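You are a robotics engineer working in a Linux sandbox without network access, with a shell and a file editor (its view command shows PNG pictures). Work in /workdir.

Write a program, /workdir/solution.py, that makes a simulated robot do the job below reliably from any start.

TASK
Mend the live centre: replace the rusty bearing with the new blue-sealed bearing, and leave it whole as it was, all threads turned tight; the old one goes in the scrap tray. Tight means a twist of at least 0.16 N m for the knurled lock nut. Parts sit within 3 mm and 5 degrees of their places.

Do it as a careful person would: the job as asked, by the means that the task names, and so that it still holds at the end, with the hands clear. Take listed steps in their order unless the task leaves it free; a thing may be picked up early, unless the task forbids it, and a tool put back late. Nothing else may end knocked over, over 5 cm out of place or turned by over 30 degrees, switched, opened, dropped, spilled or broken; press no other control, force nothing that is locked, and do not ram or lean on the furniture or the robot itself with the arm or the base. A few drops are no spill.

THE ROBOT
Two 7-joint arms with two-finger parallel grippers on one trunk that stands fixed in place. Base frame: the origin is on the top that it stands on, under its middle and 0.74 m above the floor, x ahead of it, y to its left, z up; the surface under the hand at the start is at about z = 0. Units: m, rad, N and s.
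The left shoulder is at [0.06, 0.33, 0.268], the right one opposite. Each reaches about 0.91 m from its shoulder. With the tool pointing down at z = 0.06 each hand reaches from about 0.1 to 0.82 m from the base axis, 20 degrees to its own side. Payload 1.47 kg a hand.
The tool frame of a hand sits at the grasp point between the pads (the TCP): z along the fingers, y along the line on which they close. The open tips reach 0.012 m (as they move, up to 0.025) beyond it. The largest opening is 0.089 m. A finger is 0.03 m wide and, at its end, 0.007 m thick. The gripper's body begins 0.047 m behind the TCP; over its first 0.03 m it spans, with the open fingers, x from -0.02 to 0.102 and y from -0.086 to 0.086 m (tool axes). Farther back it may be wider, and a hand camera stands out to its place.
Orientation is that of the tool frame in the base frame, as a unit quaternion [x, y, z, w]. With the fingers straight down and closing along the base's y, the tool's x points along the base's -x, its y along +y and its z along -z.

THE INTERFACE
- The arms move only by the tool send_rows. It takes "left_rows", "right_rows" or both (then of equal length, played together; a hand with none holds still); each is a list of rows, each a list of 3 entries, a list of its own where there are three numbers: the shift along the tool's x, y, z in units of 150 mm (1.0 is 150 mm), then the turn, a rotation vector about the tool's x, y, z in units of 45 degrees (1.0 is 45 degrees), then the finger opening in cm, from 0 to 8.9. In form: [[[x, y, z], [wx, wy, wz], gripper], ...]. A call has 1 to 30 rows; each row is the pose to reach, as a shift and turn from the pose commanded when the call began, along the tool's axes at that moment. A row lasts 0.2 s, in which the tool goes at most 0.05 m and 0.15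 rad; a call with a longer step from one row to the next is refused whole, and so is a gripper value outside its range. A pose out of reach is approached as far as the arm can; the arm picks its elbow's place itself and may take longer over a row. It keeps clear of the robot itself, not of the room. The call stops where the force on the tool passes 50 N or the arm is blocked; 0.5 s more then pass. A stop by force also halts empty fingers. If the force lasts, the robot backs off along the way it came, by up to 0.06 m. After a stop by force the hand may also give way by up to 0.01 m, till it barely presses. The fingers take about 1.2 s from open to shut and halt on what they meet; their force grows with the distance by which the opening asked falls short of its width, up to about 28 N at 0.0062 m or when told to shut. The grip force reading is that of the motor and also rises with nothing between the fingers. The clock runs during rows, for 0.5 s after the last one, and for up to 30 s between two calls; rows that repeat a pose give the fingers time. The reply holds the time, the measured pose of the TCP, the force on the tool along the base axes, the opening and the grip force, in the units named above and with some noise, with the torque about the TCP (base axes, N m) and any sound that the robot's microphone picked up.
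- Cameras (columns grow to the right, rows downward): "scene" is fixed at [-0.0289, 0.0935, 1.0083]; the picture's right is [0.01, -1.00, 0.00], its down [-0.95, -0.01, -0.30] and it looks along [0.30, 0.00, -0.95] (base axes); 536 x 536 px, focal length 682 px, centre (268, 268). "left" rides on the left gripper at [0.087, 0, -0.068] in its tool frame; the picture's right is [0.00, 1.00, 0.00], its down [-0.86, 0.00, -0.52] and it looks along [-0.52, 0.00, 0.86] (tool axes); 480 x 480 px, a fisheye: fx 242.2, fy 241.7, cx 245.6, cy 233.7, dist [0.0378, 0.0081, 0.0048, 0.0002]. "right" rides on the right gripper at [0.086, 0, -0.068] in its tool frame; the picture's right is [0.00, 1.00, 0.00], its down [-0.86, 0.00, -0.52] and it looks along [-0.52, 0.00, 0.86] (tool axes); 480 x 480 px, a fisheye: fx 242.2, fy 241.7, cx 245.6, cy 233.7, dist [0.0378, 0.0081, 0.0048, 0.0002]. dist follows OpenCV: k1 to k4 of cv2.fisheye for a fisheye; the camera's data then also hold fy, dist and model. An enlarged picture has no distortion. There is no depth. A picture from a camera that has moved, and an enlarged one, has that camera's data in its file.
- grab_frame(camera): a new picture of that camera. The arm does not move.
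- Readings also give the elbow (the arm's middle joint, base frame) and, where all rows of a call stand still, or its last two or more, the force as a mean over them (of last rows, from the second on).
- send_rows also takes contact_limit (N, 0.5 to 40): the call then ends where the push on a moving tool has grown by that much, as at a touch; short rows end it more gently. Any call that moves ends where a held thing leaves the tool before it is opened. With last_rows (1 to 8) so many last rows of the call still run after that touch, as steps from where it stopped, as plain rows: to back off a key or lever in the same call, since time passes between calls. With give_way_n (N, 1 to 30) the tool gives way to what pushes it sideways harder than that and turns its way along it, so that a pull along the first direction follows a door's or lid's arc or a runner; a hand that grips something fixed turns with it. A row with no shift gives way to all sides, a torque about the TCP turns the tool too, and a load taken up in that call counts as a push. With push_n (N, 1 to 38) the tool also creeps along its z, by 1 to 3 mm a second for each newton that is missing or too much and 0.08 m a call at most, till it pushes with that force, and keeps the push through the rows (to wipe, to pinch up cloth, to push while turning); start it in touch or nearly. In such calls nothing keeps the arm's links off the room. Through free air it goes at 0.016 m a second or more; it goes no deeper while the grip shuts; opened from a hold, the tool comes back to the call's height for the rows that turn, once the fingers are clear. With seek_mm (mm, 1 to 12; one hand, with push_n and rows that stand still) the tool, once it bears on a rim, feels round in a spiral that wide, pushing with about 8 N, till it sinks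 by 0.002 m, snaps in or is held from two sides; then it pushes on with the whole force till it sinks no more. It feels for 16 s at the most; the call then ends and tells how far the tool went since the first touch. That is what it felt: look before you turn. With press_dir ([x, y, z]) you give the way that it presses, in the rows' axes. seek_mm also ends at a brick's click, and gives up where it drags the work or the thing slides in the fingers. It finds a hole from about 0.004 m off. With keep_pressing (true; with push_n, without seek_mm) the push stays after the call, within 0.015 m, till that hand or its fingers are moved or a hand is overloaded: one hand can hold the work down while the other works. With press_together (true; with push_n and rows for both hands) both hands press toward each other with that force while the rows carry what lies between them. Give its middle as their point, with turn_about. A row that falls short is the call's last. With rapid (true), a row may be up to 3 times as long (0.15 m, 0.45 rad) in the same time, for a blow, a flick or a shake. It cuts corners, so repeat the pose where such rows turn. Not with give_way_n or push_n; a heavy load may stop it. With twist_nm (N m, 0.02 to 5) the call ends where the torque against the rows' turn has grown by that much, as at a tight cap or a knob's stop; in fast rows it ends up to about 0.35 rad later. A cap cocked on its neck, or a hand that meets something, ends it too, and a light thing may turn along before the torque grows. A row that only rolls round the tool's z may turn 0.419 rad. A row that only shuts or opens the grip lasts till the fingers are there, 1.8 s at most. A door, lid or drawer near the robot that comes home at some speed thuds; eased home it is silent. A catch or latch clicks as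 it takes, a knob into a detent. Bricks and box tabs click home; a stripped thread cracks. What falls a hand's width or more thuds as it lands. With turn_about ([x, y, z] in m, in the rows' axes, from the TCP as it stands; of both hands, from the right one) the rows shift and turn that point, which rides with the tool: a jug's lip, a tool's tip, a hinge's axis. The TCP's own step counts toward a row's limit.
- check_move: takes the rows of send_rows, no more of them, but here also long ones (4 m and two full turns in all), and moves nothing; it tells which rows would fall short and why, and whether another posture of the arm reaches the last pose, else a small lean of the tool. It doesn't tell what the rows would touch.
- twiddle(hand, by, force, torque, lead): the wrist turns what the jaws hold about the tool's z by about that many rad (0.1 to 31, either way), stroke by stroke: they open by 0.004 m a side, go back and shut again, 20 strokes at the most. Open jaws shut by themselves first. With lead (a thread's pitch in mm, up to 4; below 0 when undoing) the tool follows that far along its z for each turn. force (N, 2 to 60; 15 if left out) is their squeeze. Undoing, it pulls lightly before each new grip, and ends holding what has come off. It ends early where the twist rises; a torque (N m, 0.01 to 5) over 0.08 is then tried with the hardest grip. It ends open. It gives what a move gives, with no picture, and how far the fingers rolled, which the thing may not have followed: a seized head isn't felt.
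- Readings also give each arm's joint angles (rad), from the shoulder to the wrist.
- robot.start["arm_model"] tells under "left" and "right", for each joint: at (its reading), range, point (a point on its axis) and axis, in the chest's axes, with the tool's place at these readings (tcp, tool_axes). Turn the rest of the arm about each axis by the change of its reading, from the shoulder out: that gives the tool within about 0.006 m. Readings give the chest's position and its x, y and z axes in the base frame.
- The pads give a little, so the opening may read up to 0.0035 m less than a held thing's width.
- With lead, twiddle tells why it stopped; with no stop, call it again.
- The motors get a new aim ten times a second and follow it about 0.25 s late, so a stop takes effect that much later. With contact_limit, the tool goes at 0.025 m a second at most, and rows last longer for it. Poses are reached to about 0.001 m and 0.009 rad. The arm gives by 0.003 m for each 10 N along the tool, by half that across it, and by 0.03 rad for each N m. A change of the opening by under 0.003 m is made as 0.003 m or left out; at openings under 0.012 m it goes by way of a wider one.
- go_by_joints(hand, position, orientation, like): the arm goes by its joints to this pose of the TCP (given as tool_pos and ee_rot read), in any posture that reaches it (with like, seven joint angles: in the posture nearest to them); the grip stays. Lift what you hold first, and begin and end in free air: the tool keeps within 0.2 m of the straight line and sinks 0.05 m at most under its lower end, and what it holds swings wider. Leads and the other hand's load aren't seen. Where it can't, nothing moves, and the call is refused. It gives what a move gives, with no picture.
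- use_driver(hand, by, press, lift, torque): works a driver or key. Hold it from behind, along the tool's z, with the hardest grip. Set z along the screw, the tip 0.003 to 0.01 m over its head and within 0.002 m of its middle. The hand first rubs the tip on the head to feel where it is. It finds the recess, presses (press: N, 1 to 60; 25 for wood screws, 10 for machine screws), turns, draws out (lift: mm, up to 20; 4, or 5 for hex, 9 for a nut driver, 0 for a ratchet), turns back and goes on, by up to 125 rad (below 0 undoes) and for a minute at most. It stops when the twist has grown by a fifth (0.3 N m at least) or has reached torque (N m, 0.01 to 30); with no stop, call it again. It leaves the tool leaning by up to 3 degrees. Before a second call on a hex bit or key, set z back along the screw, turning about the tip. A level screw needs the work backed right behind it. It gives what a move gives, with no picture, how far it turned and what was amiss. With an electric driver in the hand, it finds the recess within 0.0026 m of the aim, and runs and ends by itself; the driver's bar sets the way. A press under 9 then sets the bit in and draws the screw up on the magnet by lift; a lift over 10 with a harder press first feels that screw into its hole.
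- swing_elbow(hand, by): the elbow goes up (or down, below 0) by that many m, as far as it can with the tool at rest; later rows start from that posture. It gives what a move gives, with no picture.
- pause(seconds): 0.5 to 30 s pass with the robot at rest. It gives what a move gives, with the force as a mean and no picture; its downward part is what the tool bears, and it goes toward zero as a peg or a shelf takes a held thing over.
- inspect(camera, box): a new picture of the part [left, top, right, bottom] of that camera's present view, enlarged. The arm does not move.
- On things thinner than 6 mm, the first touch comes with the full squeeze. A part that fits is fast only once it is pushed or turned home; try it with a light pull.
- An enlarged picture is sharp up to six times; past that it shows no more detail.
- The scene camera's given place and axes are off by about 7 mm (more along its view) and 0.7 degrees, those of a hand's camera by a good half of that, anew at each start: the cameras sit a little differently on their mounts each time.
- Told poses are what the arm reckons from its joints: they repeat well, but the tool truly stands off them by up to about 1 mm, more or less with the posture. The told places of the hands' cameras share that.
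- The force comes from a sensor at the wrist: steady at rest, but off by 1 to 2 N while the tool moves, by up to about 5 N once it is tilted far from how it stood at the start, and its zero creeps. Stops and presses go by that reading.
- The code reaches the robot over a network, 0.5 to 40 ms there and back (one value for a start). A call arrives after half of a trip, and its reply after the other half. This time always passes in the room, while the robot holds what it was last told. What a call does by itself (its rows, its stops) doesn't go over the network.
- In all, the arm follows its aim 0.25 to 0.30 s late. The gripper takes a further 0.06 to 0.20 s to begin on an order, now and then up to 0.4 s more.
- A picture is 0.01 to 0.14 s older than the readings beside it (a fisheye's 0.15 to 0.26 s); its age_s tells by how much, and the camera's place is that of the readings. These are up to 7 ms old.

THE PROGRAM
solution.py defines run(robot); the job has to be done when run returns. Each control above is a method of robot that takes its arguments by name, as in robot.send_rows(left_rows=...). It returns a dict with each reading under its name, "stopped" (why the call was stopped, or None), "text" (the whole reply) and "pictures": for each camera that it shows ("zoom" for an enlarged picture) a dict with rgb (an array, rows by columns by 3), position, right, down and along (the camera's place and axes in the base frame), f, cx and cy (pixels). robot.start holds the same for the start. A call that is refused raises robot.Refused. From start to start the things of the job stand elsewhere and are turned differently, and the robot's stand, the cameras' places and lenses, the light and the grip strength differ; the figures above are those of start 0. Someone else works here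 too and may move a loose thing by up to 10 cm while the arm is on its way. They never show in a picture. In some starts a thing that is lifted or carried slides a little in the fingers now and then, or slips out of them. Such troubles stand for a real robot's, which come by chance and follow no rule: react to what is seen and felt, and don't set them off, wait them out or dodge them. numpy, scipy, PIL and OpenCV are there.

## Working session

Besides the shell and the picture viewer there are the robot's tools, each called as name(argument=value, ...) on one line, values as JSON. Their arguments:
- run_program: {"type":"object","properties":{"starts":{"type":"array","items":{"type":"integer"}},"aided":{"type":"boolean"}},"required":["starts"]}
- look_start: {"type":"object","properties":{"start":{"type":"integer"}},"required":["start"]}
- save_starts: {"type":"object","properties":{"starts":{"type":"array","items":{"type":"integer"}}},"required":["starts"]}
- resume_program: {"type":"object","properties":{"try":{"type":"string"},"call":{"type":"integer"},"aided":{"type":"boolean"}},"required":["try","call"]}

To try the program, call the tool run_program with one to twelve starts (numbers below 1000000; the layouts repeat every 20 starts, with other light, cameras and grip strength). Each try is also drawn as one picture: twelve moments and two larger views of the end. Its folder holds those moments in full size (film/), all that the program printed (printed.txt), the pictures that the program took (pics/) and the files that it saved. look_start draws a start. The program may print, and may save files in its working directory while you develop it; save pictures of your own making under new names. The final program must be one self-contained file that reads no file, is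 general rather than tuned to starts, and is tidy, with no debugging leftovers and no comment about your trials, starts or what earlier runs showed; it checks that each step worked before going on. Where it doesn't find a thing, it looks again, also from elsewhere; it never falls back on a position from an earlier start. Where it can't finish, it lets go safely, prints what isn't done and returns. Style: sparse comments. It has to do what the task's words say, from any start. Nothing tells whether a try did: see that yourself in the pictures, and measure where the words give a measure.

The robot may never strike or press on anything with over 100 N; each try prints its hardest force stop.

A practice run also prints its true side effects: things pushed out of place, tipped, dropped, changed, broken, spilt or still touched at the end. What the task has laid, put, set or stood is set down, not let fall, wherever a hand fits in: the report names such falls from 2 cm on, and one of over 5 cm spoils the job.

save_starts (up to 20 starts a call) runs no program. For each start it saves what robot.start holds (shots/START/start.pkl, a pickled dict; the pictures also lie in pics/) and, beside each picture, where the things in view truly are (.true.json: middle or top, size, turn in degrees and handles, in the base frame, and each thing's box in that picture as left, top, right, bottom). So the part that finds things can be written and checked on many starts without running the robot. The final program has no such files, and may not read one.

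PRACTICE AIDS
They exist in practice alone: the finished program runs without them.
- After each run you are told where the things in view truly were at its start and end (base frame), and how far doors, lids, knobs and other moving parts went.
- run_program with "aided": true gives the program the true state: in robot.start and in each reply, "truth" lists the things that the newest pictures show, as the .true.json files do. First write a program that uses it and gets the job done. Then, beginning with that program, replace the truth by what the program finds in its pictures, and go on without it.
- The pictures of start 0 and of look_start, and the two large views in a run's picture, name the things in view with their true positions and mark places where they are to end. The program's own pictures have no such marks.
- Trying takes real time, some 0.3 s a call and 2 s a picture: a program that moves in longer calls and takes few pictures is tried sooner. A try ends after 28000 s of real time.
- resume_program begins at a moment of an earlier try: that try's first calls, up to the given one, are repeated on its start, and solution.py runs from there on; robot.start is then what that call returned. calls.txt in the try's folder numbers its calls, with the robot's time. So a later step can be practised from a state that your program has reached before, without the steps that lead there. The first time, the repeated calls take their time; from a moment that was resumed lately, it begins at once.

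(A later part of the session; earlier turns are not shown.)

```bash
cd /workdir; tail -12 runs/024_start88/printed.txt; tail -5 runs/024_start98/printed.txt; sed -n '/put_by blue\|fit_on blue/,$p' runs/024_start94/log.txt | cut -c1-210 | head -120
```

```text
The test lets the lock nut fall at 7 of 10 [0.073 0.088 0.14 ]
Trying again: the lock nut has slipped out.
The test lets the lock nut fall at 6 of 6 [0.277 0.031 0.14 ]
Trying again: the lock nut has slipped out.
>> fit_on blue bearing t=436 #295
>> pick_up blue bearing t=436 #295
      #296 437.7 send1 p=[0.3527, -0.2686, 0.1375] yaw=45 tilt=0.1 F=[-0.1, -0.1, -0.1] Tz=0.010 w=0.0600  
      #297 439.1 go_b p=[0.3529, -0.2685, 0.2501] yaw=45 tilt=0.4 F=[0.0, -0.3, 0.1] Tz=0.000 w=0.0600  
      #298 441.3 go_b p=[0.0758, 0.0569, 0.2501] yaw=112 tilt=48.7 F=[0.1, -0.3, -0.3] Tz=0.000 w=0.0600  
      #299 443.2 go_b p=[0.0757, 0.0569, 0.1018] yaw=112 tilt=48.6 F=[0.0, -0.2, -0.2] Tz=-0.010 w=0.0600  
      CHECK right hand would fall short: row 1 (row 1: the arm would meet the robot's body; short by 0.089 m and 0.0 rad; another posture of the arm reaches the last pose)
      #301 444.8 go_b p=[0.0759, 0.0577, 0.2004] yaw=112 tilt=48.6 F=[0.0, -0.2, -0.3] Tz=-0.010 w=0.0600  
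      #302 445.6 go_b p=[0.0776, 0.051, 0.2001] yaw=112 tilt=48.6 F=[0.0, -0.2, -0.1] Tz=-0.010 w=0.0600  
      #303 447.2 go_b p=[0.0782, 0.0514, 0.102] yaw=112 tilt=48.7 F=[0.2, -0.3, 0.0] Tz=0.010 w=0.0600  
      CHECK right hand would fall short: row 1 (row 1: the arm would meet the robot's body; short by 0.086 m and 0.0 rad; another posture of the arm reaches the last pose)
      #305 448.5 go_b p=[0.0781, 0.0522, 0.1703] yaw=112 tilt=48.7 F=[0.0, -0.3, -0.4] Tz=-0.020 w=0.0600  
      #306 449.3 go_b p=[0.0738, 0.0613, 0.1705] yaw=112 tilt=48.7 F=[0.0, -0.2, -0.2] Tz=-0.020 w=0.0600  
      #307 450.6 go_b p=[0.0738, 0.0621, 0.1021] yaw=113 tilt=48.8 F=[0.1, -0.6, -0.1] Tz=-0.010 w=0.0600  
   hover right [0.0737 0.0618 0.102 ] strain 42.95 q [ 1.393 -0.176  0.063  2.78   2.126  0.454 -2.519]
   score blue bearing ['1.00', '0.21']
   score blue bearing ['1.00']
   share 0.52
   confirm blue bearing True est [0.0431 0.1393 0.    ] true [0.044, 0.141, 0.006] tilt 0 z [0.0, 0.012] @451 err [-0.9 -1.7  0. ]
      #311 452.5 go_b p=[0.0739, 0.062, 0.1698] yaw=113 tilt=48.7 F=[0.1, -0.3, -0.3] Tz=-0.010 w=0.0600  
      #312 453.3 go_b p=[0.0774, 0.0569, 0.17] yaw=113 tilt=48.8 F=[0.0, -0.2, -0.1] Tz=-0.010 w=0.0600  
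      #313 454.6 go_b p=[0.077, 0.0573, 0.1016] yaw=112 tilt=48.9 F=[0.0, -0.3, -0.1] Tz=-0.020 w=0.0600  
      CHECK right hand would fall short: row 1 (row 1: the arm would meet the robot's body; short by 0.081 m and 0.0 rad; another posture of the arm reaches the last pose)
      #315 456.2 go_b p=[0.0768, 0.0568, 0.2002] yaw=113 tilt=48.7 F=[0.0, -0.4, -0.2] Tz=-0.020 w=0.0600  
      #316 456.9 go_b p=[0.0793, 0.0518, 0.2] yaw=112 tilt=48.9 F=[0.1, -0.3, -0.3] Tz=-0.020 w=0.0600  
      #317 458.5 go_b p=[0.0797, 0.0515, 0.1024] yaw=112 tilt=48.8 F=[0.1, -0.4, -0.2] Tz=-0.010 w=0.0600  
      CHECK right hand would fall short: row 1 (row 1: the arm would meet the robot's body; short by 0.081 m and 0.0 rad; another posture of the arm reaches the last pose)
      #319 459.9 go_b p=[0.0796, 0.0516, 0.17] yaw=112 tilt=48.7 F=[0.0, -0.3, -0.3] Tz=-0.020 w=0.0600  
      #320 460.6 go_b p=[0.0755, 0.0617, 0.17] yaw=112 tilt=48.7 F=[0.1, -0.3, 0.0] Tz=-0.020 w=0.0600  
      #321 461.9 go_b p=[0.0749, 0.0619, 0.1019] yaw=112 tilt=48.8 F=[0.0, -0.3, -0.2] Tz=-0.010 w=0.0600  
   hover right [0.0752 0.0617 0.102 ] strain 42.41 q [ 1.393 -0.175  0.058  2.779  2.124  0.456 -2.519]
      #323 462.9 send2 p=[0.0585, 0.103, 0.0634] yaw=112 tilt=48.8 F=[0.2, -0.5, -0.3] Tz=0.000 w=0.0600  
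      #324 467.0 send18 p=[0.0427, 0.1394, 0.028] yaw=112 tilt=48.8 F=[0.1, -0.2, -0.1] Tz=0.000 w=0.0600 {'contact_limit': 5} 
      #325 468.5 send2 p=[0.0428, 0.1393, 0.028] yaw=112 tilt=48.7 F=[0.2, -0.2, 0.1] Tz=0.000 w=0.0416  
      #326 470.8 send8 p=[0.0749, 0.0618, 0.1022] yaw=112 tilt=48.7 F=[0.1, -0.1, -0.8] Tz=0.000 w=0.0416  
>> put_by blue bearing t=471 #326
>> park blue bearing t=471 #326
      #327 472.3 go_b p=[0.0753, 0.0615, 0.17] yaw=113 tilt=48.6 F=[0.1, -0.4, -0.9] Tz=-0.020 w=0.0416  
The test lets the blue bearing fall at 8 of 8 [-0.035 -0.095  0.17 ]
      #328 473.5 send10 p=[0.0384, 0.009, 0.1698] yaw=103 tilt=48.8 F=[-0.3, -0.3, -1.0] Tz=-0.020 w=0.0416  
      #329 474.6 send3 p=[0.0384, 0.0092, 0.1699] yaw=103 tilt=48.9 F=[-0.2, -0.3, -0.8] Tz=-0.020 w=0.0416  
      REFUSED go_by_joints it found no way there; nothing moved
      CHECK right hand would fall short: row 1, 2, 3, 4, 5, 6 (row 1: the arm would meet the robot's body; short by 0.113 m and 0.471 rad; another posture of the arm reaches the last pose)
      REFUSED go_by_joints it found no way there; nothing moved
      CHECK right hand would fall short: row 1, 2, 3, 4, 5, 6 (row 1: the arm would meet the robot's body; short by 0.041 m and 0.175 rad; no clear posture reaches the last pose from here; it does with the tool
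      #332 477.1 go_b p=[0.1272, -0.1271, 0.1698] yaw=157 tilt=48.9 F=[0.0, 0.1, -0.7] Tz=0.010 w=0.0416  
      #333 478.1 go_b p=[0.1265, -0.1274, 0.1022] yaw=157 tilt=48.9 F=[0.0, -0.1, -0.5] Tz=-0.020 w=0.0416  
   hover right [ 0.1265 -0.1273  0.102 ] strain 0.00 q [ 0.546 -0.283  0.014  2.862  0.714  1.241 -2.667]
   PEEK  blue bearing true-expected (tool axes, mm) [0.4 0.2 0.6] tilt 0 z [0.074, 0.086] @478
      #336 479.6 send3 p=[0.0854, -0.1097, 0.0624] yaw=157 tilt=48.5 F=[0.1, 0.0, -0.8] Tz=0.000 w=0.0416  stopped in row 3 (right hand): the force on the tool passed 
Trying again: the blue bearing was not felt to land.
>> recover blue bearing t=480 #336
      #337 481.2 send5 p=[0.1375, -0.1311, 0.112] yaw=157 tilt=48.6 F=[-0.1, 0.1, -0.7] Tz=0.010 w=0.0416  
>> fit_on blue bearing t=481 #337
>> put_by blue bearing t=481 #337
>> park blue bearing t=481 #337
      REFUSED go_by_joints it found no way there; nothing moved
      CHECK right hand would fall short: row 5, 6 (row 5: the arm would meet the robot's body; short by 0.121 m and 0.506 rad; no clear posture reaches the last pose from here; it does with the tool turned by [
      #339 482.4 go_b p=[0.1464, -0.1599, 0.1019] yaw=180 tilt=48.8 F=[0.3, 0.3, -0.2] Tz=0.030 w=0.0416  
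   hover right [ 0.1462 -0.16    0.102 ] strain 0.08 q [ 0.559 -0.117  0.021  2.686  0.438  1.356 -2.831]
   PEEK  blue bearing true-expected (tool axes, mm) [ 0.5 -0.   0.3] tilt 0 z [0.074, 0.086] @482
      #342 483.9 send3 p=[0.0807, -0.1607, 0.0447] yaw=180 tilt=48.8 F=[0.0, 0.2, -0.2] Tz=0.010 w=0.0416  
      #343 486.6 send11 p=[0.0608, -0.1604, 0.0279] yaw=180 tilt=48.9 F=[0.0, -0.3, 0.9] Tz=0.000 w=0.0416 {'contact_limit': 4} stopped in row 11 (right hand): the force on the tool change
      #344 488.0 send2 p=[0.0623, -0.1599, 0.028] yaw=180 tilt=48.9 F=[0.4, 0.1, 0.3] Tz=0.000 w=0.0556  
      #345 490.1 send8 p=[0.144, -0.1603, 0.0999] yaw=180 tilt=48.8 F=[-0.1, 0.1, 0.3] Tz=0.000 w=0.0556  
>> pick_up blue bearing t=490 #345
      #346 491.0 send1 p=[0.1443, -0.1598, 0.1003] yaw=180 tilt=48.8 F=[0.0, 0.1, 0.3] Tz=0.010 w=0.0596  
      #347 492.8 go_b p=[0.0954, -0.1264, 0.1329] yaw=-135 tilt=22.7 F=[0.2, 0.0, 0.2] Tz=-0.010 w=0.0596  
   hover right [ 0.0958 -0.1263  0.1323] strain 0.00 q [ 1.222 -0.489  0.002  2.765  0.175  1.234 -2.793]
   score blue bearing ['1.00']
   score blue bearing ['1.00']
   share 0.61
   confirm blue bearing True est [ 0.0617 -0.1608  0.    ] true [0.061, -0.16, 0.006] tilt 0 z [0.0, 0.012] @493 err [ 0.7 -0.8  0. ]
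      #351 494.1 send1 p=[0.0952, -0.1271, 0.1324] yaw=-135 tilt=23.0 F=[0.2, 0.1, 0.3] Tz=0.000 w=0.0596  
   hover right [ 0.0953 -0.1272  0.1323] strain 0.00 q [ 1.22  -0.489  0.002  2.768  0.176  1.234 -2.793]
      #353 495.1 send2 p=[0.0788, -0.1433, 0.0785] yaw=-135 tilt=23.1 F=[0.0, 0.1, 0.3] Tz=0.020 w=0.0596  
      #354 499.2 send18 p=[0.0646, -0.1584, 0.029] yaw=-135 tilt=23.0 F=[0.2, 0.1, 0.4] Tz=0.000 w=0.0596 {'contact_limit': 5} 
      #355 500.8 send2 p=[0.0648, -0.1581, 0.0292] yaw=-135 tilt=23.0 F=[0.1, 0.1, 0.7] Tz=0.010 w=0.0420  
      #356 502.9 send8 p=[0.0949, -0.1268, 0.1323] yaw=-135 tilt=23.0 F=[0.1, -0.1, -0.5] Tz=0.000 w=0.0420  
Trying again: the blue bearing could not be taken from straight above.
>> recover blue bearing t=503 #356
      #357 503.6 send1 p=[0.0964, -0.1257, 0.1369] yaw=-135 tilt=23.0 F=[0.1, 0.1, -0.5] Tz=-0.010 w=0.0420  
>> fit_on blue bearing t=504 #357
>> put_by blue bearing t=504 #357
>> park blue bearing t=504 #357
      REFUSED go_by_joints it found no way there; nothing moved
      CHECK right hand would fall short: row 2, 3, 4, 5, 6 (row 2: the arm would meet the robot's body; short by 0.005 m and 0.07 rad; another posture of the arm reaches the last pose)
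      REFUSED go_by_joints it found no way there; nothing moved
      CHECK right hand would fall short: row 2, 3, 4, 5, 6 (row 2: the arm would meet the robot's body; short by 0.026 m and 0.384 rad; another posture of the arm reaches the last pose)
      REFUSED go_by_joints it found no way there; nothing moved
      CHECK right hand would fall short: row 3, 4, 5, 6 (row 3: the arm would meet the robot's body; short by 0.03 m and 0.332 rad; another posture of the arm reaches the last pose)
      REFUSED go_by_joints it found no way there; nothing moved
      CHECK right hand would fall short: row 2, 3, 4, 5, 6 (row 2: the arm would meet the robot's body; short by 0.016 m and 0.227 rad; another posture of the arm reaches the last pose)
      #362 506.4 go_b p=[-0.0323, -0.1038, 0.1316] yaw=157 tilt=23.0 F=[0.0, -0.1, -0.5] Tz=0.000 w=0.0420  
   hover right [-0.0328 -0.1038  0.1323] strain 3.09 q [ 1.716 -0.972 -0.007  3.128  0.466  0.829 -1.326]
   PEEK  blue bearing true-expected (tool axes, mm) [ 0.3  0.3 -0.5] tilt 0 z [0.103, 0.115] @506
      #365 509.0 send3 p=[-0.064, -0.0906, 0.0523] yaw=158 tilt=23.1 F=[0.3, 0.0, -0.4] Tz=0.000 w=0.0420  
      #366 511.8 send11 p=[-0.0734, -0.0873, 0.0288] yaw=158 tilt=23.1 F=[-0.3, -0.4, 0.8] Tz=0.000 w=0.0420 {'contact_limit': 4} stopped in row 11 (right hand): the force on the tool change
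      #367 513.1 send2 p=[-0.0734, -0.0873, 0.0288] yaw=158 tilt=23.1 F=[0.0, -0.1, 0.2] Tz=-0.010 w=0.0560  
      #368 517.2 send8 p=[-0.034, -0.1031, 0.1293] yaw=158 tilt=23.0 F=[0.0, 0.0, -0.1] Tz=0.000 w=0.0560  
>> pick_up blue bearing t=517 #368
      #369 518.5 send1 p=[-0.034, -0.1031, 0.1292] yaw=158 tilt=23.1 F=[0.0, -0.1, 0.1] Tz=0.000 w=0.0600  
      #370 521.4 go_b p=[-0.084, -0.1026, 0.1371] yaw=-113 tilt=11.3 F=[0.1, -0.1, 0.1] Tz=0.000 w=0.0600  
   hover right [-0.0837 -0.1023  0.1375] strain 0.00 q [ 2.234 -0.691  0.016  2.934 -0.225  0.819 -1.923]
   score blue bearing ['1.00']
   score blue bearing ['1.00', '0.23']
   share 0.81
   confirm blue bearing True est [-0.0767 -0.0863  0.    ] true [-0.077, -0.085, 0.006] tilt 0 z [0.0, 0.012] @521 err [ 0.3 -1.3  0. ]
      #374 522.7 send1 p=[-0.0838, -0.1025, 0.1372] yaw=-113 tilt=11.2 F=[0.2, -0.1, 0.2] Tz=0.010 w=0.0600  
   hover right [-0.0836 -0.1031  0.1375] strain 0.00 q [ 2.236 -0.693  0.012  2.936 -0.227  0.819 -1.923]
      #376 523.6 send2 p=[-0.0793, -0.0922, 0.08] yaw=-113 tilt=11.2 F=[0.0, -0.3, 0.0] Tz=0.010 w=0.0600  
      #377 527.8 send18 p=[-0.0756, -0.0827, 0.0273] yaw=-113 tilt=11.3 F=[0.0, 0.0, 0.0] Tz=0.000 w=0.0600 {'contact_limit': 5} 
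      #378 529.3 send2 p=[-0.0756, -0.0826, 0.0274] yaw=-113 tilt=11.3 F=[-0.1, 0.0, 0.3] Tz=0.010 w=0.0420  
      #379 531.4 send8 p=[-0.0836, -0.1028, 0.1375] yaw=-113 tilt=11.3 F=[0.0, -0.3, -1.1] Tz=-0.010 w=0.0420  
Trying again: the blue bearing could not be taken from straight above.
>> recover blue bearing t=531 #379
>> fit_on blue bearing t=531 #379
>> put_by blue bearing t=531 #379
>> park blue bearing t=531 #379
The test lets the blue bearing fall at 2 of 6 [-0.15  -0.05   0.138]
```

```bash
cd /workdir; ls runs/024_start84/search*; grep -n "search\|examine" runs/024_start84/log.txt | cut -c1-330 | head -8; echo; grep -n "search\|examine\|felt\|The test\|Trying" runs/024_start81/log.txt | cut -c1-330 | tail -32; echo;  grep -n "search\|examine\|felt\|The test\|Trying" runs/024_start90/log.txt | cut -c1-330 | tail -42
```

```text
runs/024_start84/search_146.pkl
runs/024_start84/search_165.pkl
runs/024_start84/search_194.pkl
runs/024_start84/search_213.pkl
runs/024_start84/search_241.pkl
runs/024_start84/search_255.pkl
runs/024_start84/search_272.pkl
runs/024_start84/search_289.pkl
runs/024_start84/search_303.pkl
runs/024_start84/search_320.pkl
runs/024_start84/search_345.pkl
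runs/024_start84/search_362.pkl
runs/024_start84/search_390.pkl
runs/024_start84/search_407.pkl
runs/024_start84/search_436.pkl
runs/024_start84/search_453.pkl
152:   search spacer 5 views 0.55 3.0s [('0.46', ([0.2435, 0.1226, 0.029 ]), ([-0.38,  0.92,  0.  ])), ('0.26', ([ 0.2795, -0.4514,  0.015 ]), ([1., 0., 0.]))]
153:   search spacer 5 views 0.18 0.4s [('0.49', ([0.2415, 0.1246, 0.029 ]), ([-0.92,  0.38,  0.  ]))]
163:   search spacer 5 views 0.018746427842267953 0.2s [('0.38', ([0.2423, 0.1246, 0.023 ]), ([0., 0., 1.]))]
164:   examine spacer True [0.2415 0.1246 0.029 ] est [0.2376 0.1282 0.021 ] true [0.243, 0.124, 0.023] tilt 0 z [0.014, 0.032] @260 err [-1.  -0.8  4.1] [ 0.4915 -0.5492  0.6759]
191:   search spacer 5 views 0.55 2.9s [('0.51', ([0.2436, 0.1222, 0.029 ]), ([-0.71,  0.71,  0.  ]))]
192:   search spacer 5 views 0.18 0.7s [('0.51', ([0.2416, 0.1242, 0.029 ]), ([-0.92,  0.38,  0.  ]))]
202:   search spacer 5 views 0.018746427842267953 0.2s [('0.37', ([0.2429, 0.1247, 0.023 ]), ([0., 0., 1.]))]
203:   examine spacer True [0.2436 0.1222 0.029 ] est [0.2358 0.13   0.0242] true [0.243, 0.124, 0.023] tilt 0 z [0.014, 0.032] @314 err [-0.9  0.3  4.1] [ 0.7027 -0.6357  0.3195]

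140:   search red bearing 4 views 0.01917196816392207 0.2s [('0.90', ([0.2967, 0.1156, 0.0195]), ([0., 0., 1.]))]
141:   examine red bearing True [0.2979 0.1163 0.0195] est [0.2967 0.1156 0.014 ] true [0.297, 0.115, 0.02] tilt 0 z [0.014, 0.025] @225 err [-0.3  0.6 -0.5] [0. 0. 1.]
159:The test lets the red bearing fall at 2 of 6 [0.32  0.028 0.143]
163:Trying again: the red bearing has slipped out.
172:   felt red bearing False -6.3 mm over its seat
181:   search red bearing 5 views 0.55 0.9s [('0.98', ([0.3345, 0.0823, 0.0055]), ([0., 0., 1.])), ('0.24', ([ 0.2445, -0.2137,  0.0175]), ([0., 1., 0.])), ('0.23', ([ 0.2625, -0.0657,  0.0175]), ([0., 1., 0.])), ('0.23', ([ 0.2055, -0.0922,  0.0055]), ([0., 0., 1.]))]
182:   search red bearing 5 views 0.18 0.3s [('1.00', ([0.3345, 0.0803, 0.0055]), ([0., 0., 1.])), ('0.23', ([ 0.2265, -0.0637,  0.0175]), ([-0.71,  0.71,  0.  ])), ('0.22', ([ 0.2665, -0.0637,  0.0175]), ([1., 0., 0.])), ('0.22', ([ 0.2973, -0.0637,  0.0175]), ([1., 0., 0.]))]
192:   search red bearing 8 views 0.01917196816392207 0.2s [('1.00', ([0.335 , 0.0808, 0.0055]), ([0., 0., 1.]))]
193:   examine red bearing True [0.3345 0.0803 0.0055] est [0.335  0.0808 0.    ] true [0.335, 0.081, 0.006] tilt 0 z [0.0, 0.011] @290 err [ 0.  -0.2 -0.5] [0. 0. 1.]
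244:The test lets the rusty bearing fall at 10 of 12 [ 0.262 -0.137  0.141]
247:Trying again: the rusty bearing has slipped out.
256:   felt rusty bearing False -5.2 mm over its seat
264:   search rusty bearing 6 views 0.55 4.7s [('0.96', ([ 0.2617, -0.1099,  0.01  ]), ([0., 0., 1.])), ('0.74', ([ 0.3043, -0.1012,  0.0256]), ([0.91, 0.  , 0.41])), ('0.70', ([ 0.3043, -0.1652,  0.0256]), ([0.91, 0.  , 0.41])), ('0.48', ([ 0.2843, -0.3432,  0.021 ]), ([1., 0., 0.]))]
265:   search rusty bearing 6 views 0.18 0.5s [('1.00', ([ 0.2623, -0.1112,  0.01  ]), ([0., 0., 1.])), ('0.29', ([ 0.2483, -0.0812,  0.0221]), ([-0.46, -0.46,  0.76])), ('0.28', ([ 0.2783, -0.0812,  0.0221]), ([ 0.46, -0.46,  0.76])), ('0.28', ([ 0.2683, -0.2892,  0.021 ]), ([0., 1., 0.]))]
274:   search rusty bearing 6 views 0.020920164833920778 0.4s [('1.00', ([ 0.2617, -0.1104,  0.01  ]), ([0., 0., 1.]))]
275:   examine rusty bearing True [ 0.2623 -0.1112  0.01  ] est [ 0.2617 -0.1104  0.004 ] true [0.262, -0.111, 0.01] tilt 0 z [0.004, 0.016] @404 err [-0.3  0.6  0. ] [0. 0. 1.]
364:   felt blue bearing True 0.3 mm over its seat
384:The test lets the spacer fall at 2 of 6 [0.254 0.203 0.25 ]
388:Trying again: the spacer has slipped out.
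396:   felt spacer False -6.2 mm over its seat
403:   search spacer 3 views 0.55 1.3s []
404:   search spacer 3 views 0.18 0.2s []
412:   search spacer 5 views 0.55 2.7s []
413:   search spacer 5 views 0.18 0.3s []
421:   search spacer 5 views 0.55 2.0s [('0.33', ([ 0.2969, -0.4506,  0.015 ]), ([0.71, 0.71, 0.  ]))]
422:   search spacer 5 views 0.18 0.1s []
430:   search spacer 5 views 0.018746427842267953 0.1s []
431:   examine spacer False [ 0.2969 -0.4506  0.015 ]  
440:   search spacer 4 views 0.55 1.6s [('0.29', ([ 0.2585, -0.4426,  0.015 ]), ([-0.38,  0.92,  0.  ]))]
441:   search spacer 4 views 0.18 0.4s []
449:   search spacer 5 views 0.018746427842267953 0.1s []
450:   examine spacer False [ 0.2585 -0.4426  0.015 ]  

614:   search blue bearing 6 views 0.55 1.9s [('0.39', ([0.1859, 0.5655, 0.035 ]), ([-0.71,  0.71,  0.  ])), ('0.36', ([0.2439, 0.4655, 0.035 ]), ([0.71, 0.71, 0.  ])), ('0.35', ([0.2419, 0.5635, 0.035 ]), ([0.38, 0.92, 0.  ])), ('0.31', ([0.1847, 0.4591, 0.035 ]), ([0.38, 0.92, 0.  ]))]
615:   search blue bearing 6 views 0.18 0.8s [('0.40', ([0.1819, 0.5615, 0.035 ]), ([0.92, 0.38, 0.  ])), ('0.36', ([0.2459, 0.4635, 0.035 ]), ([0.71, 0.71, 0.  ])), ('0.30', ([0.2419, 0.5622, 0.035 ]), ([0.71, 0.71, 0.  ])), ('0.29', ([0.2125, 0.5728, 0.0257]), ([-0.92,  0.38,  0.  ]))]
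622:   search blue bearing 6 views 0.55 1.8s [('0.37', ([0.186 , 0.5656, 0.035 ]), ([-0.71,  0.71,  0.  ])), ('0.37', ([0.244 , 0.5616, 0.035 ]), ([0.38, 0.92, 0.  ])), ('0.36', ([0.244 , 0.4656, 0.02  ]), ([0., 0., 1.])), ('0.33', ([0.18  , 0.4596, 0.035 ]), ([0.38, 0.92, 0.  ]))]
623:   search blue bearing 6 views 0.18 0.7s [('0.38', ([0.182 , 0.5616, 0.035 ]), ([0.92, 0.38, 0.  ])), ('0.36', ([0.246 , 0.4636, 0.035 ]), ([0.71, 0.71, 0.  ])), ('0.31', ([0.242 , 0.5636, 0.035 ]), ([-0.38,  0.92,  0.  ])), ('0.29', ([0.212 , 0.5756, 0.021 ]), ([-0.92,  0.38,  0.  ]))]
631:   search blue bearing 5 views 0.020920164833920778 0.3s [('0.25', ([0.1869, 0.5719, 0.026 ]), ([-0.92,  0.38,  0.  ])), ('0.21', ([0.1651, 0.5491, 0.024 ]), ([0.92, 0.38, 0.  ]))]
632:   examine blue bearing False [0.1819 0.5615 0.035 ]  
640:   search blue bearing 5 views 0.020920164833920778 0.3s [('0.24', ([0.2613, 0.5467, 0.006 ]), ([0., 0., 1.])), ('0.24', ([0.2313, 0.5797, 0.021 ]), ([0.38, 0.92, 0.  ]))]
641:   examine blue bearing False [0.244  0.5616 0.035 ]  
652:   search blue bearing 6 views 0.020920164833920778 0.4s [('0.28', ([0.2474, 0.4733, 0.035 ]), ([-0.71,  0.71,  0.  ])), ('0.23', ([0.2267, 0.4446, 0.021 ]), ([-0.38,  0.92,  0.  ]))]
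653:   examine blue bearing False [0.2439 0.4655 0.035 ]  
664:   search blue bearing 6 views 0.020920164833920778 0.4s [('0.27', ([0.2468, 0.4719, 0.0337]), ([-0.71,  0.71,  0.  ])), ('0.22', ([0.2259, 0.4462, 0.0226]), ([-0.71,  0.71,  0.  ]))]
665:   examine blue bearing False [0.244  0.4656 0.02  ]  
674:   search blue bearing 4 views 0.020920164833920778 0.2s [('0.24', ([0.1914, 0.4435, 0.021 ]), ([0.38, 0.92, 0.  ])), ('0.23', ([0.159 , 0.4762, 0.006 ]), ([0., 0., 1.]))]
675:   examine blue bearing False [0.18   0.4596 0.035 ]  
682:   search blue bearing 2 views 0.55 0.2s []
683:   search blue bearing 2 views 0.18 0.0s []
688:   search blue bearing 2 views 0.55 0.6s [('0.28', ([0.2647, 0.4608, 0.021 ]), ([0., 1., 0.])), ('0.27', ([0.1887, 0.4448, 0.021 ]), ([0.92, 0.38, 0.  ])), ('0.25', ([0.163 , 0.4808, 0.023 ]), ([0.92, 0.38, 0.  ])), ('0.24', ([0.2274, 0.4448, 0.021 ]), ([-0.38,  0.92,  0.  ]))]
689:   search blue bearing 2 views 0.18 0.1s []
699:   search blue bearing 5 views 0.55 1.0s [('0.59', ([0.2367, 1.0744, 0.006 ]), ([0., 0., 1.])), ('0.36', ([0.1647, 0.5224, 0.021 ]), ([1., 0., 0.])), ('0.33', ([0.1714, 0.553 , 0.0303]), ([1., 0., 0.])), ('0.32', ([0.1647, 0.4864, 0.021 ]), ([1., 0., 0.]))]
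700:   search blue bearing 5 views 0.18 0.1s []
706:   search blue bearing 5 views 0.020920164833920778 0.5s [('0.23', ([0.1597, 0.5219, 0.006 ]), ([0., 0., 1.]))]
707:   examine blue bearing False [0.1647 0.5224 0.021 ]  
715:   search blue bearing 5 views 0.020920164833920778 0.4s [('0.27', ([0.188 , 0.5711, 0.035 ]), ([-0.92,  0.38,  0.  ])), ('0.25', ([0.158 , 0.5486, 0.006 ]), ([0., 0., 1.]))]
716:   examine blue bearing False [0.1714 0.553  0.0303]  
724:   search blue bearing 5 views 0.020920164833920778 0.4s [('0.23', ([0.1583, 0.483 , 0.006 ]), ([0., 0., 1.])), ('0.22', ([0.1581, 0.5044, 0.006 ]), ([0., 0., 1.]))]
725:   examine blue bearing False [0.1647 0.4864 0.021 ]  
732:   search blue bearing 4 views 0.020920164833920778 0.4s [('0.22', ([0.2233, 0.5801, 0.021 ]), ([0.38, 0.92, 0.  ])), ('0.21', ([0.1926, 0.5799, 0.021 ]), ([-0.92,  0.38,  0.  ]))]
733:   examine blue bearing False [0.2125 0.5728 0.0257]  
740:   search blue bearing 4 views 0.020920164833920778 0.3s [('0.24', ([0.2618, 0.4759, 0.006 ]), ([0., 0., 1.]))]
741:   examine blue bearing False [0.2647 0.4608 0.021 ]  
750:   search blue bearing 8 views 0.020920164833920778 0.5s [('0.26', ([0.1872, 0.4473, 0.0102]), ([0., 0., 1.]))]
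751:   examine blue bearing False [0.1887 0.4448 0.021 ]  
757:   search blue bearing 5 views 0.55 1.0s [('0.38', ([0.1712, 0.5684, 0.035 ]), ([1., 0., 0.])), ('0.30', ([0.2352, 1.0504, 0.0181]), ([0.  , 0.64, 0.76])), ('0.29', ([0.1712, 0.4744, 0.035 ]), ([0.92, 0.38, 0.  ])), ('0.29', ([0.2352, 0.5624, 0.0356]), ([0.91, 0.  , 0.41]))]
758:   search blue bearing 5 views 0.18 0.1s []
764:   search blue bearing 5 views 0.020920164833920778 0.4s [('0.31', ([0.1843, 0.5654, 0.035 ]), ([0., 1., 0.])), ('0.24', ([0.1583, 0.5479, 0.006 ]), ([0., 0., 1.]))]
765:   examine blue bearing False [0.1712 0.5684 0.035 ]  
771:   search blue bearing 5 views 0.020920164833920778 0.4s [('0.24', ([0.1609, 0.4759, 0.0076]), ([0., 0., 1.])), ('0.21', ([0.1855, 0.4549, 0.035 ]), ([0.38, 0.92, 0.  ]))]
772:   examine blue bearing False [0.1712 0.4744 0.035 ]  
780:   search blue bearing 5 views 0.020920164833920778 0.3s [('0.24', ([0.23  , 0.5755, 0.0228]), ([0., 1., 0.])), ('0.21', ([0.2488, 0.5617, 0.035 ]), ([0.71, 0.71, 0.  ]))]
781:   examine blue bearing False [0.2352 0.5624 0.0356]  
788:   search blue bearing 4 views 0.020920164833920778 0.2s [('0.23', ([0.2203, 0.4438, 0.021 ]), ([-0.71,  0.71,  0.  ])), ('0.21', ([0.2425, 0.464 , 0.035 ]), ([0., 1., 0.]))]
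789:   examine blue bearing False [0.2274 0.4448 0.021 ]  
```

```bash
cd /workdir; tail -8 runs/024_start88/log.txt | cut -c1-250; tail -3 runs/024_start88/calls.txt | cut -c1-250; tail -6 runs/024_start98/log.txt | cut -c1-250; tail -3 runs/024_start98/calls.txt | cut -c1-250; ls runs/024_start88; free -g; nproc; sed -n 275,322p runs/024_start81/log.txt | cut -c1-200; sed -n 364,390p runs/024_start81/log.txt | cut -c1-200
```

```text
      #109 189.2 go_b p=[0.1225, 0.002, 0.3] yaw=-60 tilt=0.1 F=[0.2, 0.0, -0.1] Tz=0.010 w=0.0236  
      #112 191.7 go_b p=[0.1729, 0.0882, 0.2997] yaw=0 tilt=0.3 F=[0.3, -0.1, -0.4] Tz=0.010 w=0.0236  
      #115 193.3 go_b p=[0.1728, 0.0878, 0.4206] yaw=-0 tilt=0.2 F=[0.1, 0.0, 0.1] Tz=0.010 w=0.0236  
      #116 197.0 go_b p=[-0.0275, 0.0881, 0.4204] yaw=-180 tilt=0.1 F=[0.1, -0.1, -0.3] Tz=0.010 w=0.0236  
      #117 198.1 go_b p=[-0.0272, 0.0881, 0.2996] yaw=180 tilt=0.0 F=[0.2, 0.2, -0.2] Tz=0.010 w=0.0236  
      #120 199.7 go_b p=[-0.0271, 0.0885, 0.4195] yaw=180 tilt=0.1 F=[-0.3, 0.0, -0.3] Tz=0.010 w=0.0236  
      #121 201.7 go_b p=[0.0228, 0.0014, 0.4198] yaw=-120 tilt=0.1 F=[0.0, -0.1, -0.2] Tz=0.020 w=0.0236  
      #122 202.9 go_b p=[0.0233, 0.0017, 0.3001] yaw=-120 tilt=0.1 F=[0.0, 0.1, 0.1] Tz=0.020 w=0.0236  
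122 202.9 s go_by_joints
123 203.1 s grab_frame
124 203.2 s inspect
      #106 184.3 go_b p=[0.2277, 0.1176, 0.3002] yaw=120 tilt=0.2 F=[0.4, -0.2, 0.0] Tz=0.010 w=0.0236  
      #109 186.8 go_b p=[0.3277, 0.1171, 0.2999] yaw=60 tilt=0.3 F=[0.1, -0.1, 0.3] Tz=0.010 w=0.0236  
      #112 189.0 go_b p=[0.3772, 0.03, 0.3002] yaw=-0 tilt=0.2 F=[-0.1, -0.3, -0.7] Tz=0.010 w=0.0236  
      #115 191.1 go_b p=[0.3269, -0.0557, 0.3] yaw=-60 tilt=0.2 F=[0.5, -0.3, -0.2] Tz=0.010 w=0.0236  
      #118 193.2 go_b p=[0.2273, -0.0561, 0.3001] yaw=-120 tilt=0.3 F=[0.0, -0.2, -0.2] Tz=0.000 w=0.0236  
      #121 195.4 go_b p=[0.1772, 0.0303, 0.3001] yaw=180 tilt=0.3 F=[0.3, -0.3, -0.2] Tz=0.010 w=0.0236  
121 195.4 s go_by_joints
122 195.7 s grab_frame
123 195.7 s inspect
calls.txt
film
film.png
log.txt
pics
printed.txt
room.png
solution.py
state_32.pkl
state_38.pkl
state_45.pkl
state_99.pkl
               total        used        free      shared  buff/cache   available
Mem:               3           0           3           0           0           3
Swap:              0           0           0
2
   examine rusty bearing True [ 0.2623 -0.1112  0.01  ] est [ 0.2617 -0.1104  0.004 ] true [0.262, -0.111, 0.01] tilt 0 z [0.004, 0.016] @404 err [-0.3  0.6  0. ] [0. 0. 1.]
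The hunt ends: rusty bearing at [ 0.262 -0.11   0.01 ] tilt 0 true ([0.262, -0.111, 0.01], 0)
>> scrap rusty bearing t=404 #290
>> pick_up rusty bearing t=404 #290
      #291 405.7 send1 p=[0.2253, -0.1747, 0.2203] yaw=-120 tilt=0.2 F=[-0.1, 0.0, -0.4] Tz=0.000 w=0.0600  
      #292 408.2 go_b p=[0.2659, -0.1145, 0.141] yaw=-45 tilt=0.3 F=[-0.6, 0.1, 0.0] Tz=0.000 w=0.0600  
   hover right [ 0.2659 -0.1146  0.1413] strain 0.00 q [ 0.784 -0.473  0.024  2.754  0.016  0.866  1.578]
   score rusty bearing ['1.00', '0.25', '0.23', '0.21']
   score rusty bearing ['1.00', '0.26']
   share 0.90
   confirm rusty bearing True est [ 0.262  -0.1104  0.004 ] true [0.262, -0.111, 0.01] tilt 0 z [0.004, 0.016] @408 err [-0.   0.6  0. ]
      #296 409.6 send1 p=[0.2659, -0.1147, 0.1411] yaw=-45 tilt=0.3 F=[-0.9, 0.1, -0.2] Tz=0.000 w=0.0600  
   hover right [ 0.2662 -0.1146  0.1413] strain 0.00 q [ 0.784 -0.475  0.024  2.756  0.016  0.866  1.58 ]
      #298 410.6 send2 p=[0.2661, -0.115, 0.0835] yaw=-45 tilt=0.3 F=[0.0, 0.0, 0.1] Tz=0.000 w=0.0600  
      #299 414.8 send18 p=[0.2661, -0.1153, 0.0291] yaw=-45 tilt=0.3 F=[-0.4, 0.0, 0.0] Tz=0.000 w=0.0600 {'contact_limit': 5} 
      #300 416.4 send2 p=[0.2661, -0.1153, 0.0292] yaw=-45 tilt=0.1 F=[-0.6, -0.2, 0.3] Tz=0.000 w=0.0416  
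      #301 418.5 send8 p=[0.2665, -0.1151, 0.1412] yaw=-45 tilt=0.1 F=[-0.2, -0.2, -0.7] Tz=-0.010 w=0.0416  
      #302 420.4 go_b p=[0.268, -0.138, 0.1407] yaw=-0 tilt=0.1 F=[0.1, -0.2, -0.9] Tz=0.000 w=0.0416  
   hover right [ 0.2683 -0.1372  0.1413] strain 0.00 q [ 0.761 -0.543 -0.017  2.805 -0.01   0.88   0.759]
   PEEK  rusty bearing true-expected (tool axes, mm) [-1.   0.1 -0.6] tilt 0 z [0.116, 0.129] @420
   score scrap tray ['0.86', '0.64', '0.45']
   score scrap tray ['0.85', '0.64', '0.52']
   share 0.95
   confirm scrap tray True est [ 0.2597 -0.1396  0.    ] true [0.26, -0.14, 0.014] tilt 0 z [0.0, 0.028] @420 err [-0.3  0.4  0. ]
      #307 421.9 send1 p=[0.2658, -0.1397, 0.1409] yaw=0 tilt=0.1 F=[-0.2, 0.1, -0.6] Tz=0.000 w=0.0416  
   hover right [ 0.2657 -0.1396  0.1413] strain 0.00 q [ 0.763 -0.557 -0.019  2.813 -0.01   0.885  0.752]
   PEEK  rusty bearing true-expected (tool axes, mm) [-0.8  0.3 -0.4] tilt 0 z [0.116, 0.128] @422
      #310 423.6 send3 p=[0.2657, -0.14, 0.0543] yaw=0 tilt=0.1 F=[-0.1, -0.1, -0.8] Tz=-0.010 w=0.0416  
      #311 426.1 send10 p=[0.2657, -0.14, 0.0292] yaw=0 tilt=0.1 F=[-0.2, -0.1, 0.9] Tz=-0.010 w=0.0416 {'contact_limit': 4} stopped in row 10 (right hand): the force on the tool change
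      #312 427.5 send2 p=[0.2657, -0.14, 0.0292] yaw=0 tilt=0.0 F=[0.1, 0.3, -0.2] Tz=-0.010 w=0.0560  
      #313 429.7 send8 p=[0.2652, -0.1395, 0.1371] yaw=0 tilt=0.1 F=[0.0, 0.1, -0.2] Tz=-0.010 w=0.0560  
   score scrap tray ['1.00', '0.64', '0.55', '0.52']
   score scrap tray ['1.00', '0.62', '0.53', '0.52']
   share 0.98
   confirm scrap tray True est [ 0.2599 -0.1393  0.    ] true [0.261, -0.139, 0.014] tilt 0 z [0.0, 0.028] @430 err [-1.1 -0.3  0. ]
>> fit_on blue bearing t=430 #315
>> pick_up blue bearing t=430 #315
      #316 431.4 send1 p=[0.2653, -0.1393, 0.137] yaw=0 tilt=0.1 F=[-0.1, 0.1, -0.1] Tz=-0.010 w=0.0600  
      #317 433.8 go_b p=[0.1393, 0.1783, 0.1373] yaw=-45 tilt=11.3 F=[0.1, 0.4, -0.3] Tz=0.010 w=0.0600  
   hover right [0.1394 0.1783 0.1375] strain 0.00 q [1.335 0.19  0.028 2.117 0.239 0.742 1.979]
   score blue bearing ['1.00', '0.21', '0.21']
   score blue bearing ['1.00', '0.21', '0.21']
   share 0.57
   confirm blue bearing True est [0.1225 0.1959 0.    ] true [0.122, 0.196, 0.006] tilt 0 z [0.0, 0.012] @434 err [ 0.5 -0.1  0. ]
      #321 435.3 send1 p=[0.1397, 0.1788, 0.1373] yaw=-45 tilt=11.4 F=[0.2, 0.1, 0.0] Tz=0.000 w=0.0600  
   hover right [0.1395 0.1789 0.1375] strain 0.00 q [1.333 0.19  0.03  2.117 0.239 0.738 1.977]
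      #323 436.3 send2 p=[0.1316, 0.1869, 0.0805] yaw=-45 tilt=11.4 F=[0.2, 0.1, 0.0] Tz=0.000 w=0.0600  
      #324 440.4 send18 p=[0.1238, 0.1944, 0.0279] yaw=-45 tilt=11.4 F=[-0.3, 0.1, 0.1] Tz=-0.010 w=0.0600 {'contact_limit': 5} 
   felt blue bearing True 0.3 mm over its seat
>> fit_on spacer t=496 #359
>> pick_up spacer t=496 #359
      #360 497.4 send1 p=[0.2596, 0.1595, 0.1497] yaw=135 tilt=0.1 F=[-0.1, -0.2, -0.4] Tz=-0.010 w=0.0476  
      #361 500.7 go_b p=[0.243, 0.2883, 0.1407] yaw=23 tilt=0.2 F=[-0.1, 0.1, -0.2] Tz=0.000 w=0.0476  
   hover right [0.2428 0.2891 0.141 ] strain 0.00 q [ 1.295  0.688 -0.019  1.318  0.016  1.141  0.88 ]
   score spacer ['1.00']
   score spacer ['0.92']
   share 0.94
   confirm spacer True est [0.2433 0.2893 0.    ] true [0.244, 0.289, 0.009] tilt 0 z [0.0, 0.018] @501 err [-0.7  0.3  0. ]
      #365 502.2 send1 p=[0.243, 0.2882, 0.1407] yaw=23 tilt=0.2 F=[-0.2, 0.0, -0.2] Tz=0.000 w=0.0476  
   hover right [0.2433 0.2893 0.141 ] strain 0.00 q [ 1.295  0.686 -0.017  1.318  0.016  1.14   0.878]
      #367 503.4 send3 p=[0.2431, 0.2894, 0.0747] yaw=23 tilt=0.2 F=[-0.3, 0.0, 0.0] Tz=0.000 w=0.0476  
      #368 507.0 send15 p=[0.2427, 0.2886, 0.0289] yaw=23 tilt=0.3 F=[0.1, 0.1, -0.5] Tz=0.000 w=0.0476 {'contact_limit': 5} 
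      #369 508.5 send2 p=[0.2435, 0.2888, 0.0293] yaw=23 tilt=0.2 F=[-0.3, 0.3, -0.2] Tz=0.000 w=0.0300  
>> centre spacer t=508 #369
      #370 510.5 send5 p=[0.2425, 0.2887, 0.0288] yaw=113 tilt=0.1 F=[-0.2, 0.3, 0.4] Tz=-0.010 w=0.0420  
      #371 512.1 send2 p=[0.2433, 0.2887, 0.0292] yaw=113 tilt=0.0 F=[0.0, 0.0, 0.2] Tz=-0.010 w=0.0300  
      #372 514.2 send8 p=[0.2429, 0.2886, 0.1407] yaw=113 tilt=0.0 F=[0.1, 0.0, -0.9] Tz=0.000 w=0.0300  
      #373 515.6 go_b p=[0.2426, 0.2891, 0.2503] yaw=113 tilt=0.2 F=[0.1, -0.1, -0.6] Tz=0.000 w=0.0300  
The test lets the spacer fall at 2 of 6 [0.254 0.203 0.25 ]
      #374 517.7 send4 p=[0.2539, 0.2034, 0.25] yaw=113 tilt=0.3 F=[0.0, 0.3, -0.3] Tz=0.000 w=0.0332  
      SOUND heard: thud
      #375 519.5 send3 p=[0.2539, 0.2034, 0.2499] yaw=113 tilt=0.3 F=[-0.4, 0.1, -0.2] Tz=-0.010 w=0.0000  
Trying again: the spacer has slipped out.
>> recover spacer t=520 #375
      #376 521.0 send1 p=[0.254, 0.2034, 0.2498] yaw=113 tilt=0.3 F=[0.1, 0.0, -0.3] Tz=0.000 w=0.0456  
```

```bash
cd /workdir; python3 dev/t14.py 024_start84 165 213
```

```text
/workdir/runs/024_start84/search_165.pkl spacer [('0.38', array([0.242, 0.125, 0.023]), array([0., 0., 1.]))]
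/workdir/runs/024_start84/search_213.pkl spacer [('0.37', array([0.243, 0.125, 0.023]), array([0., 0., 1.]))]
```

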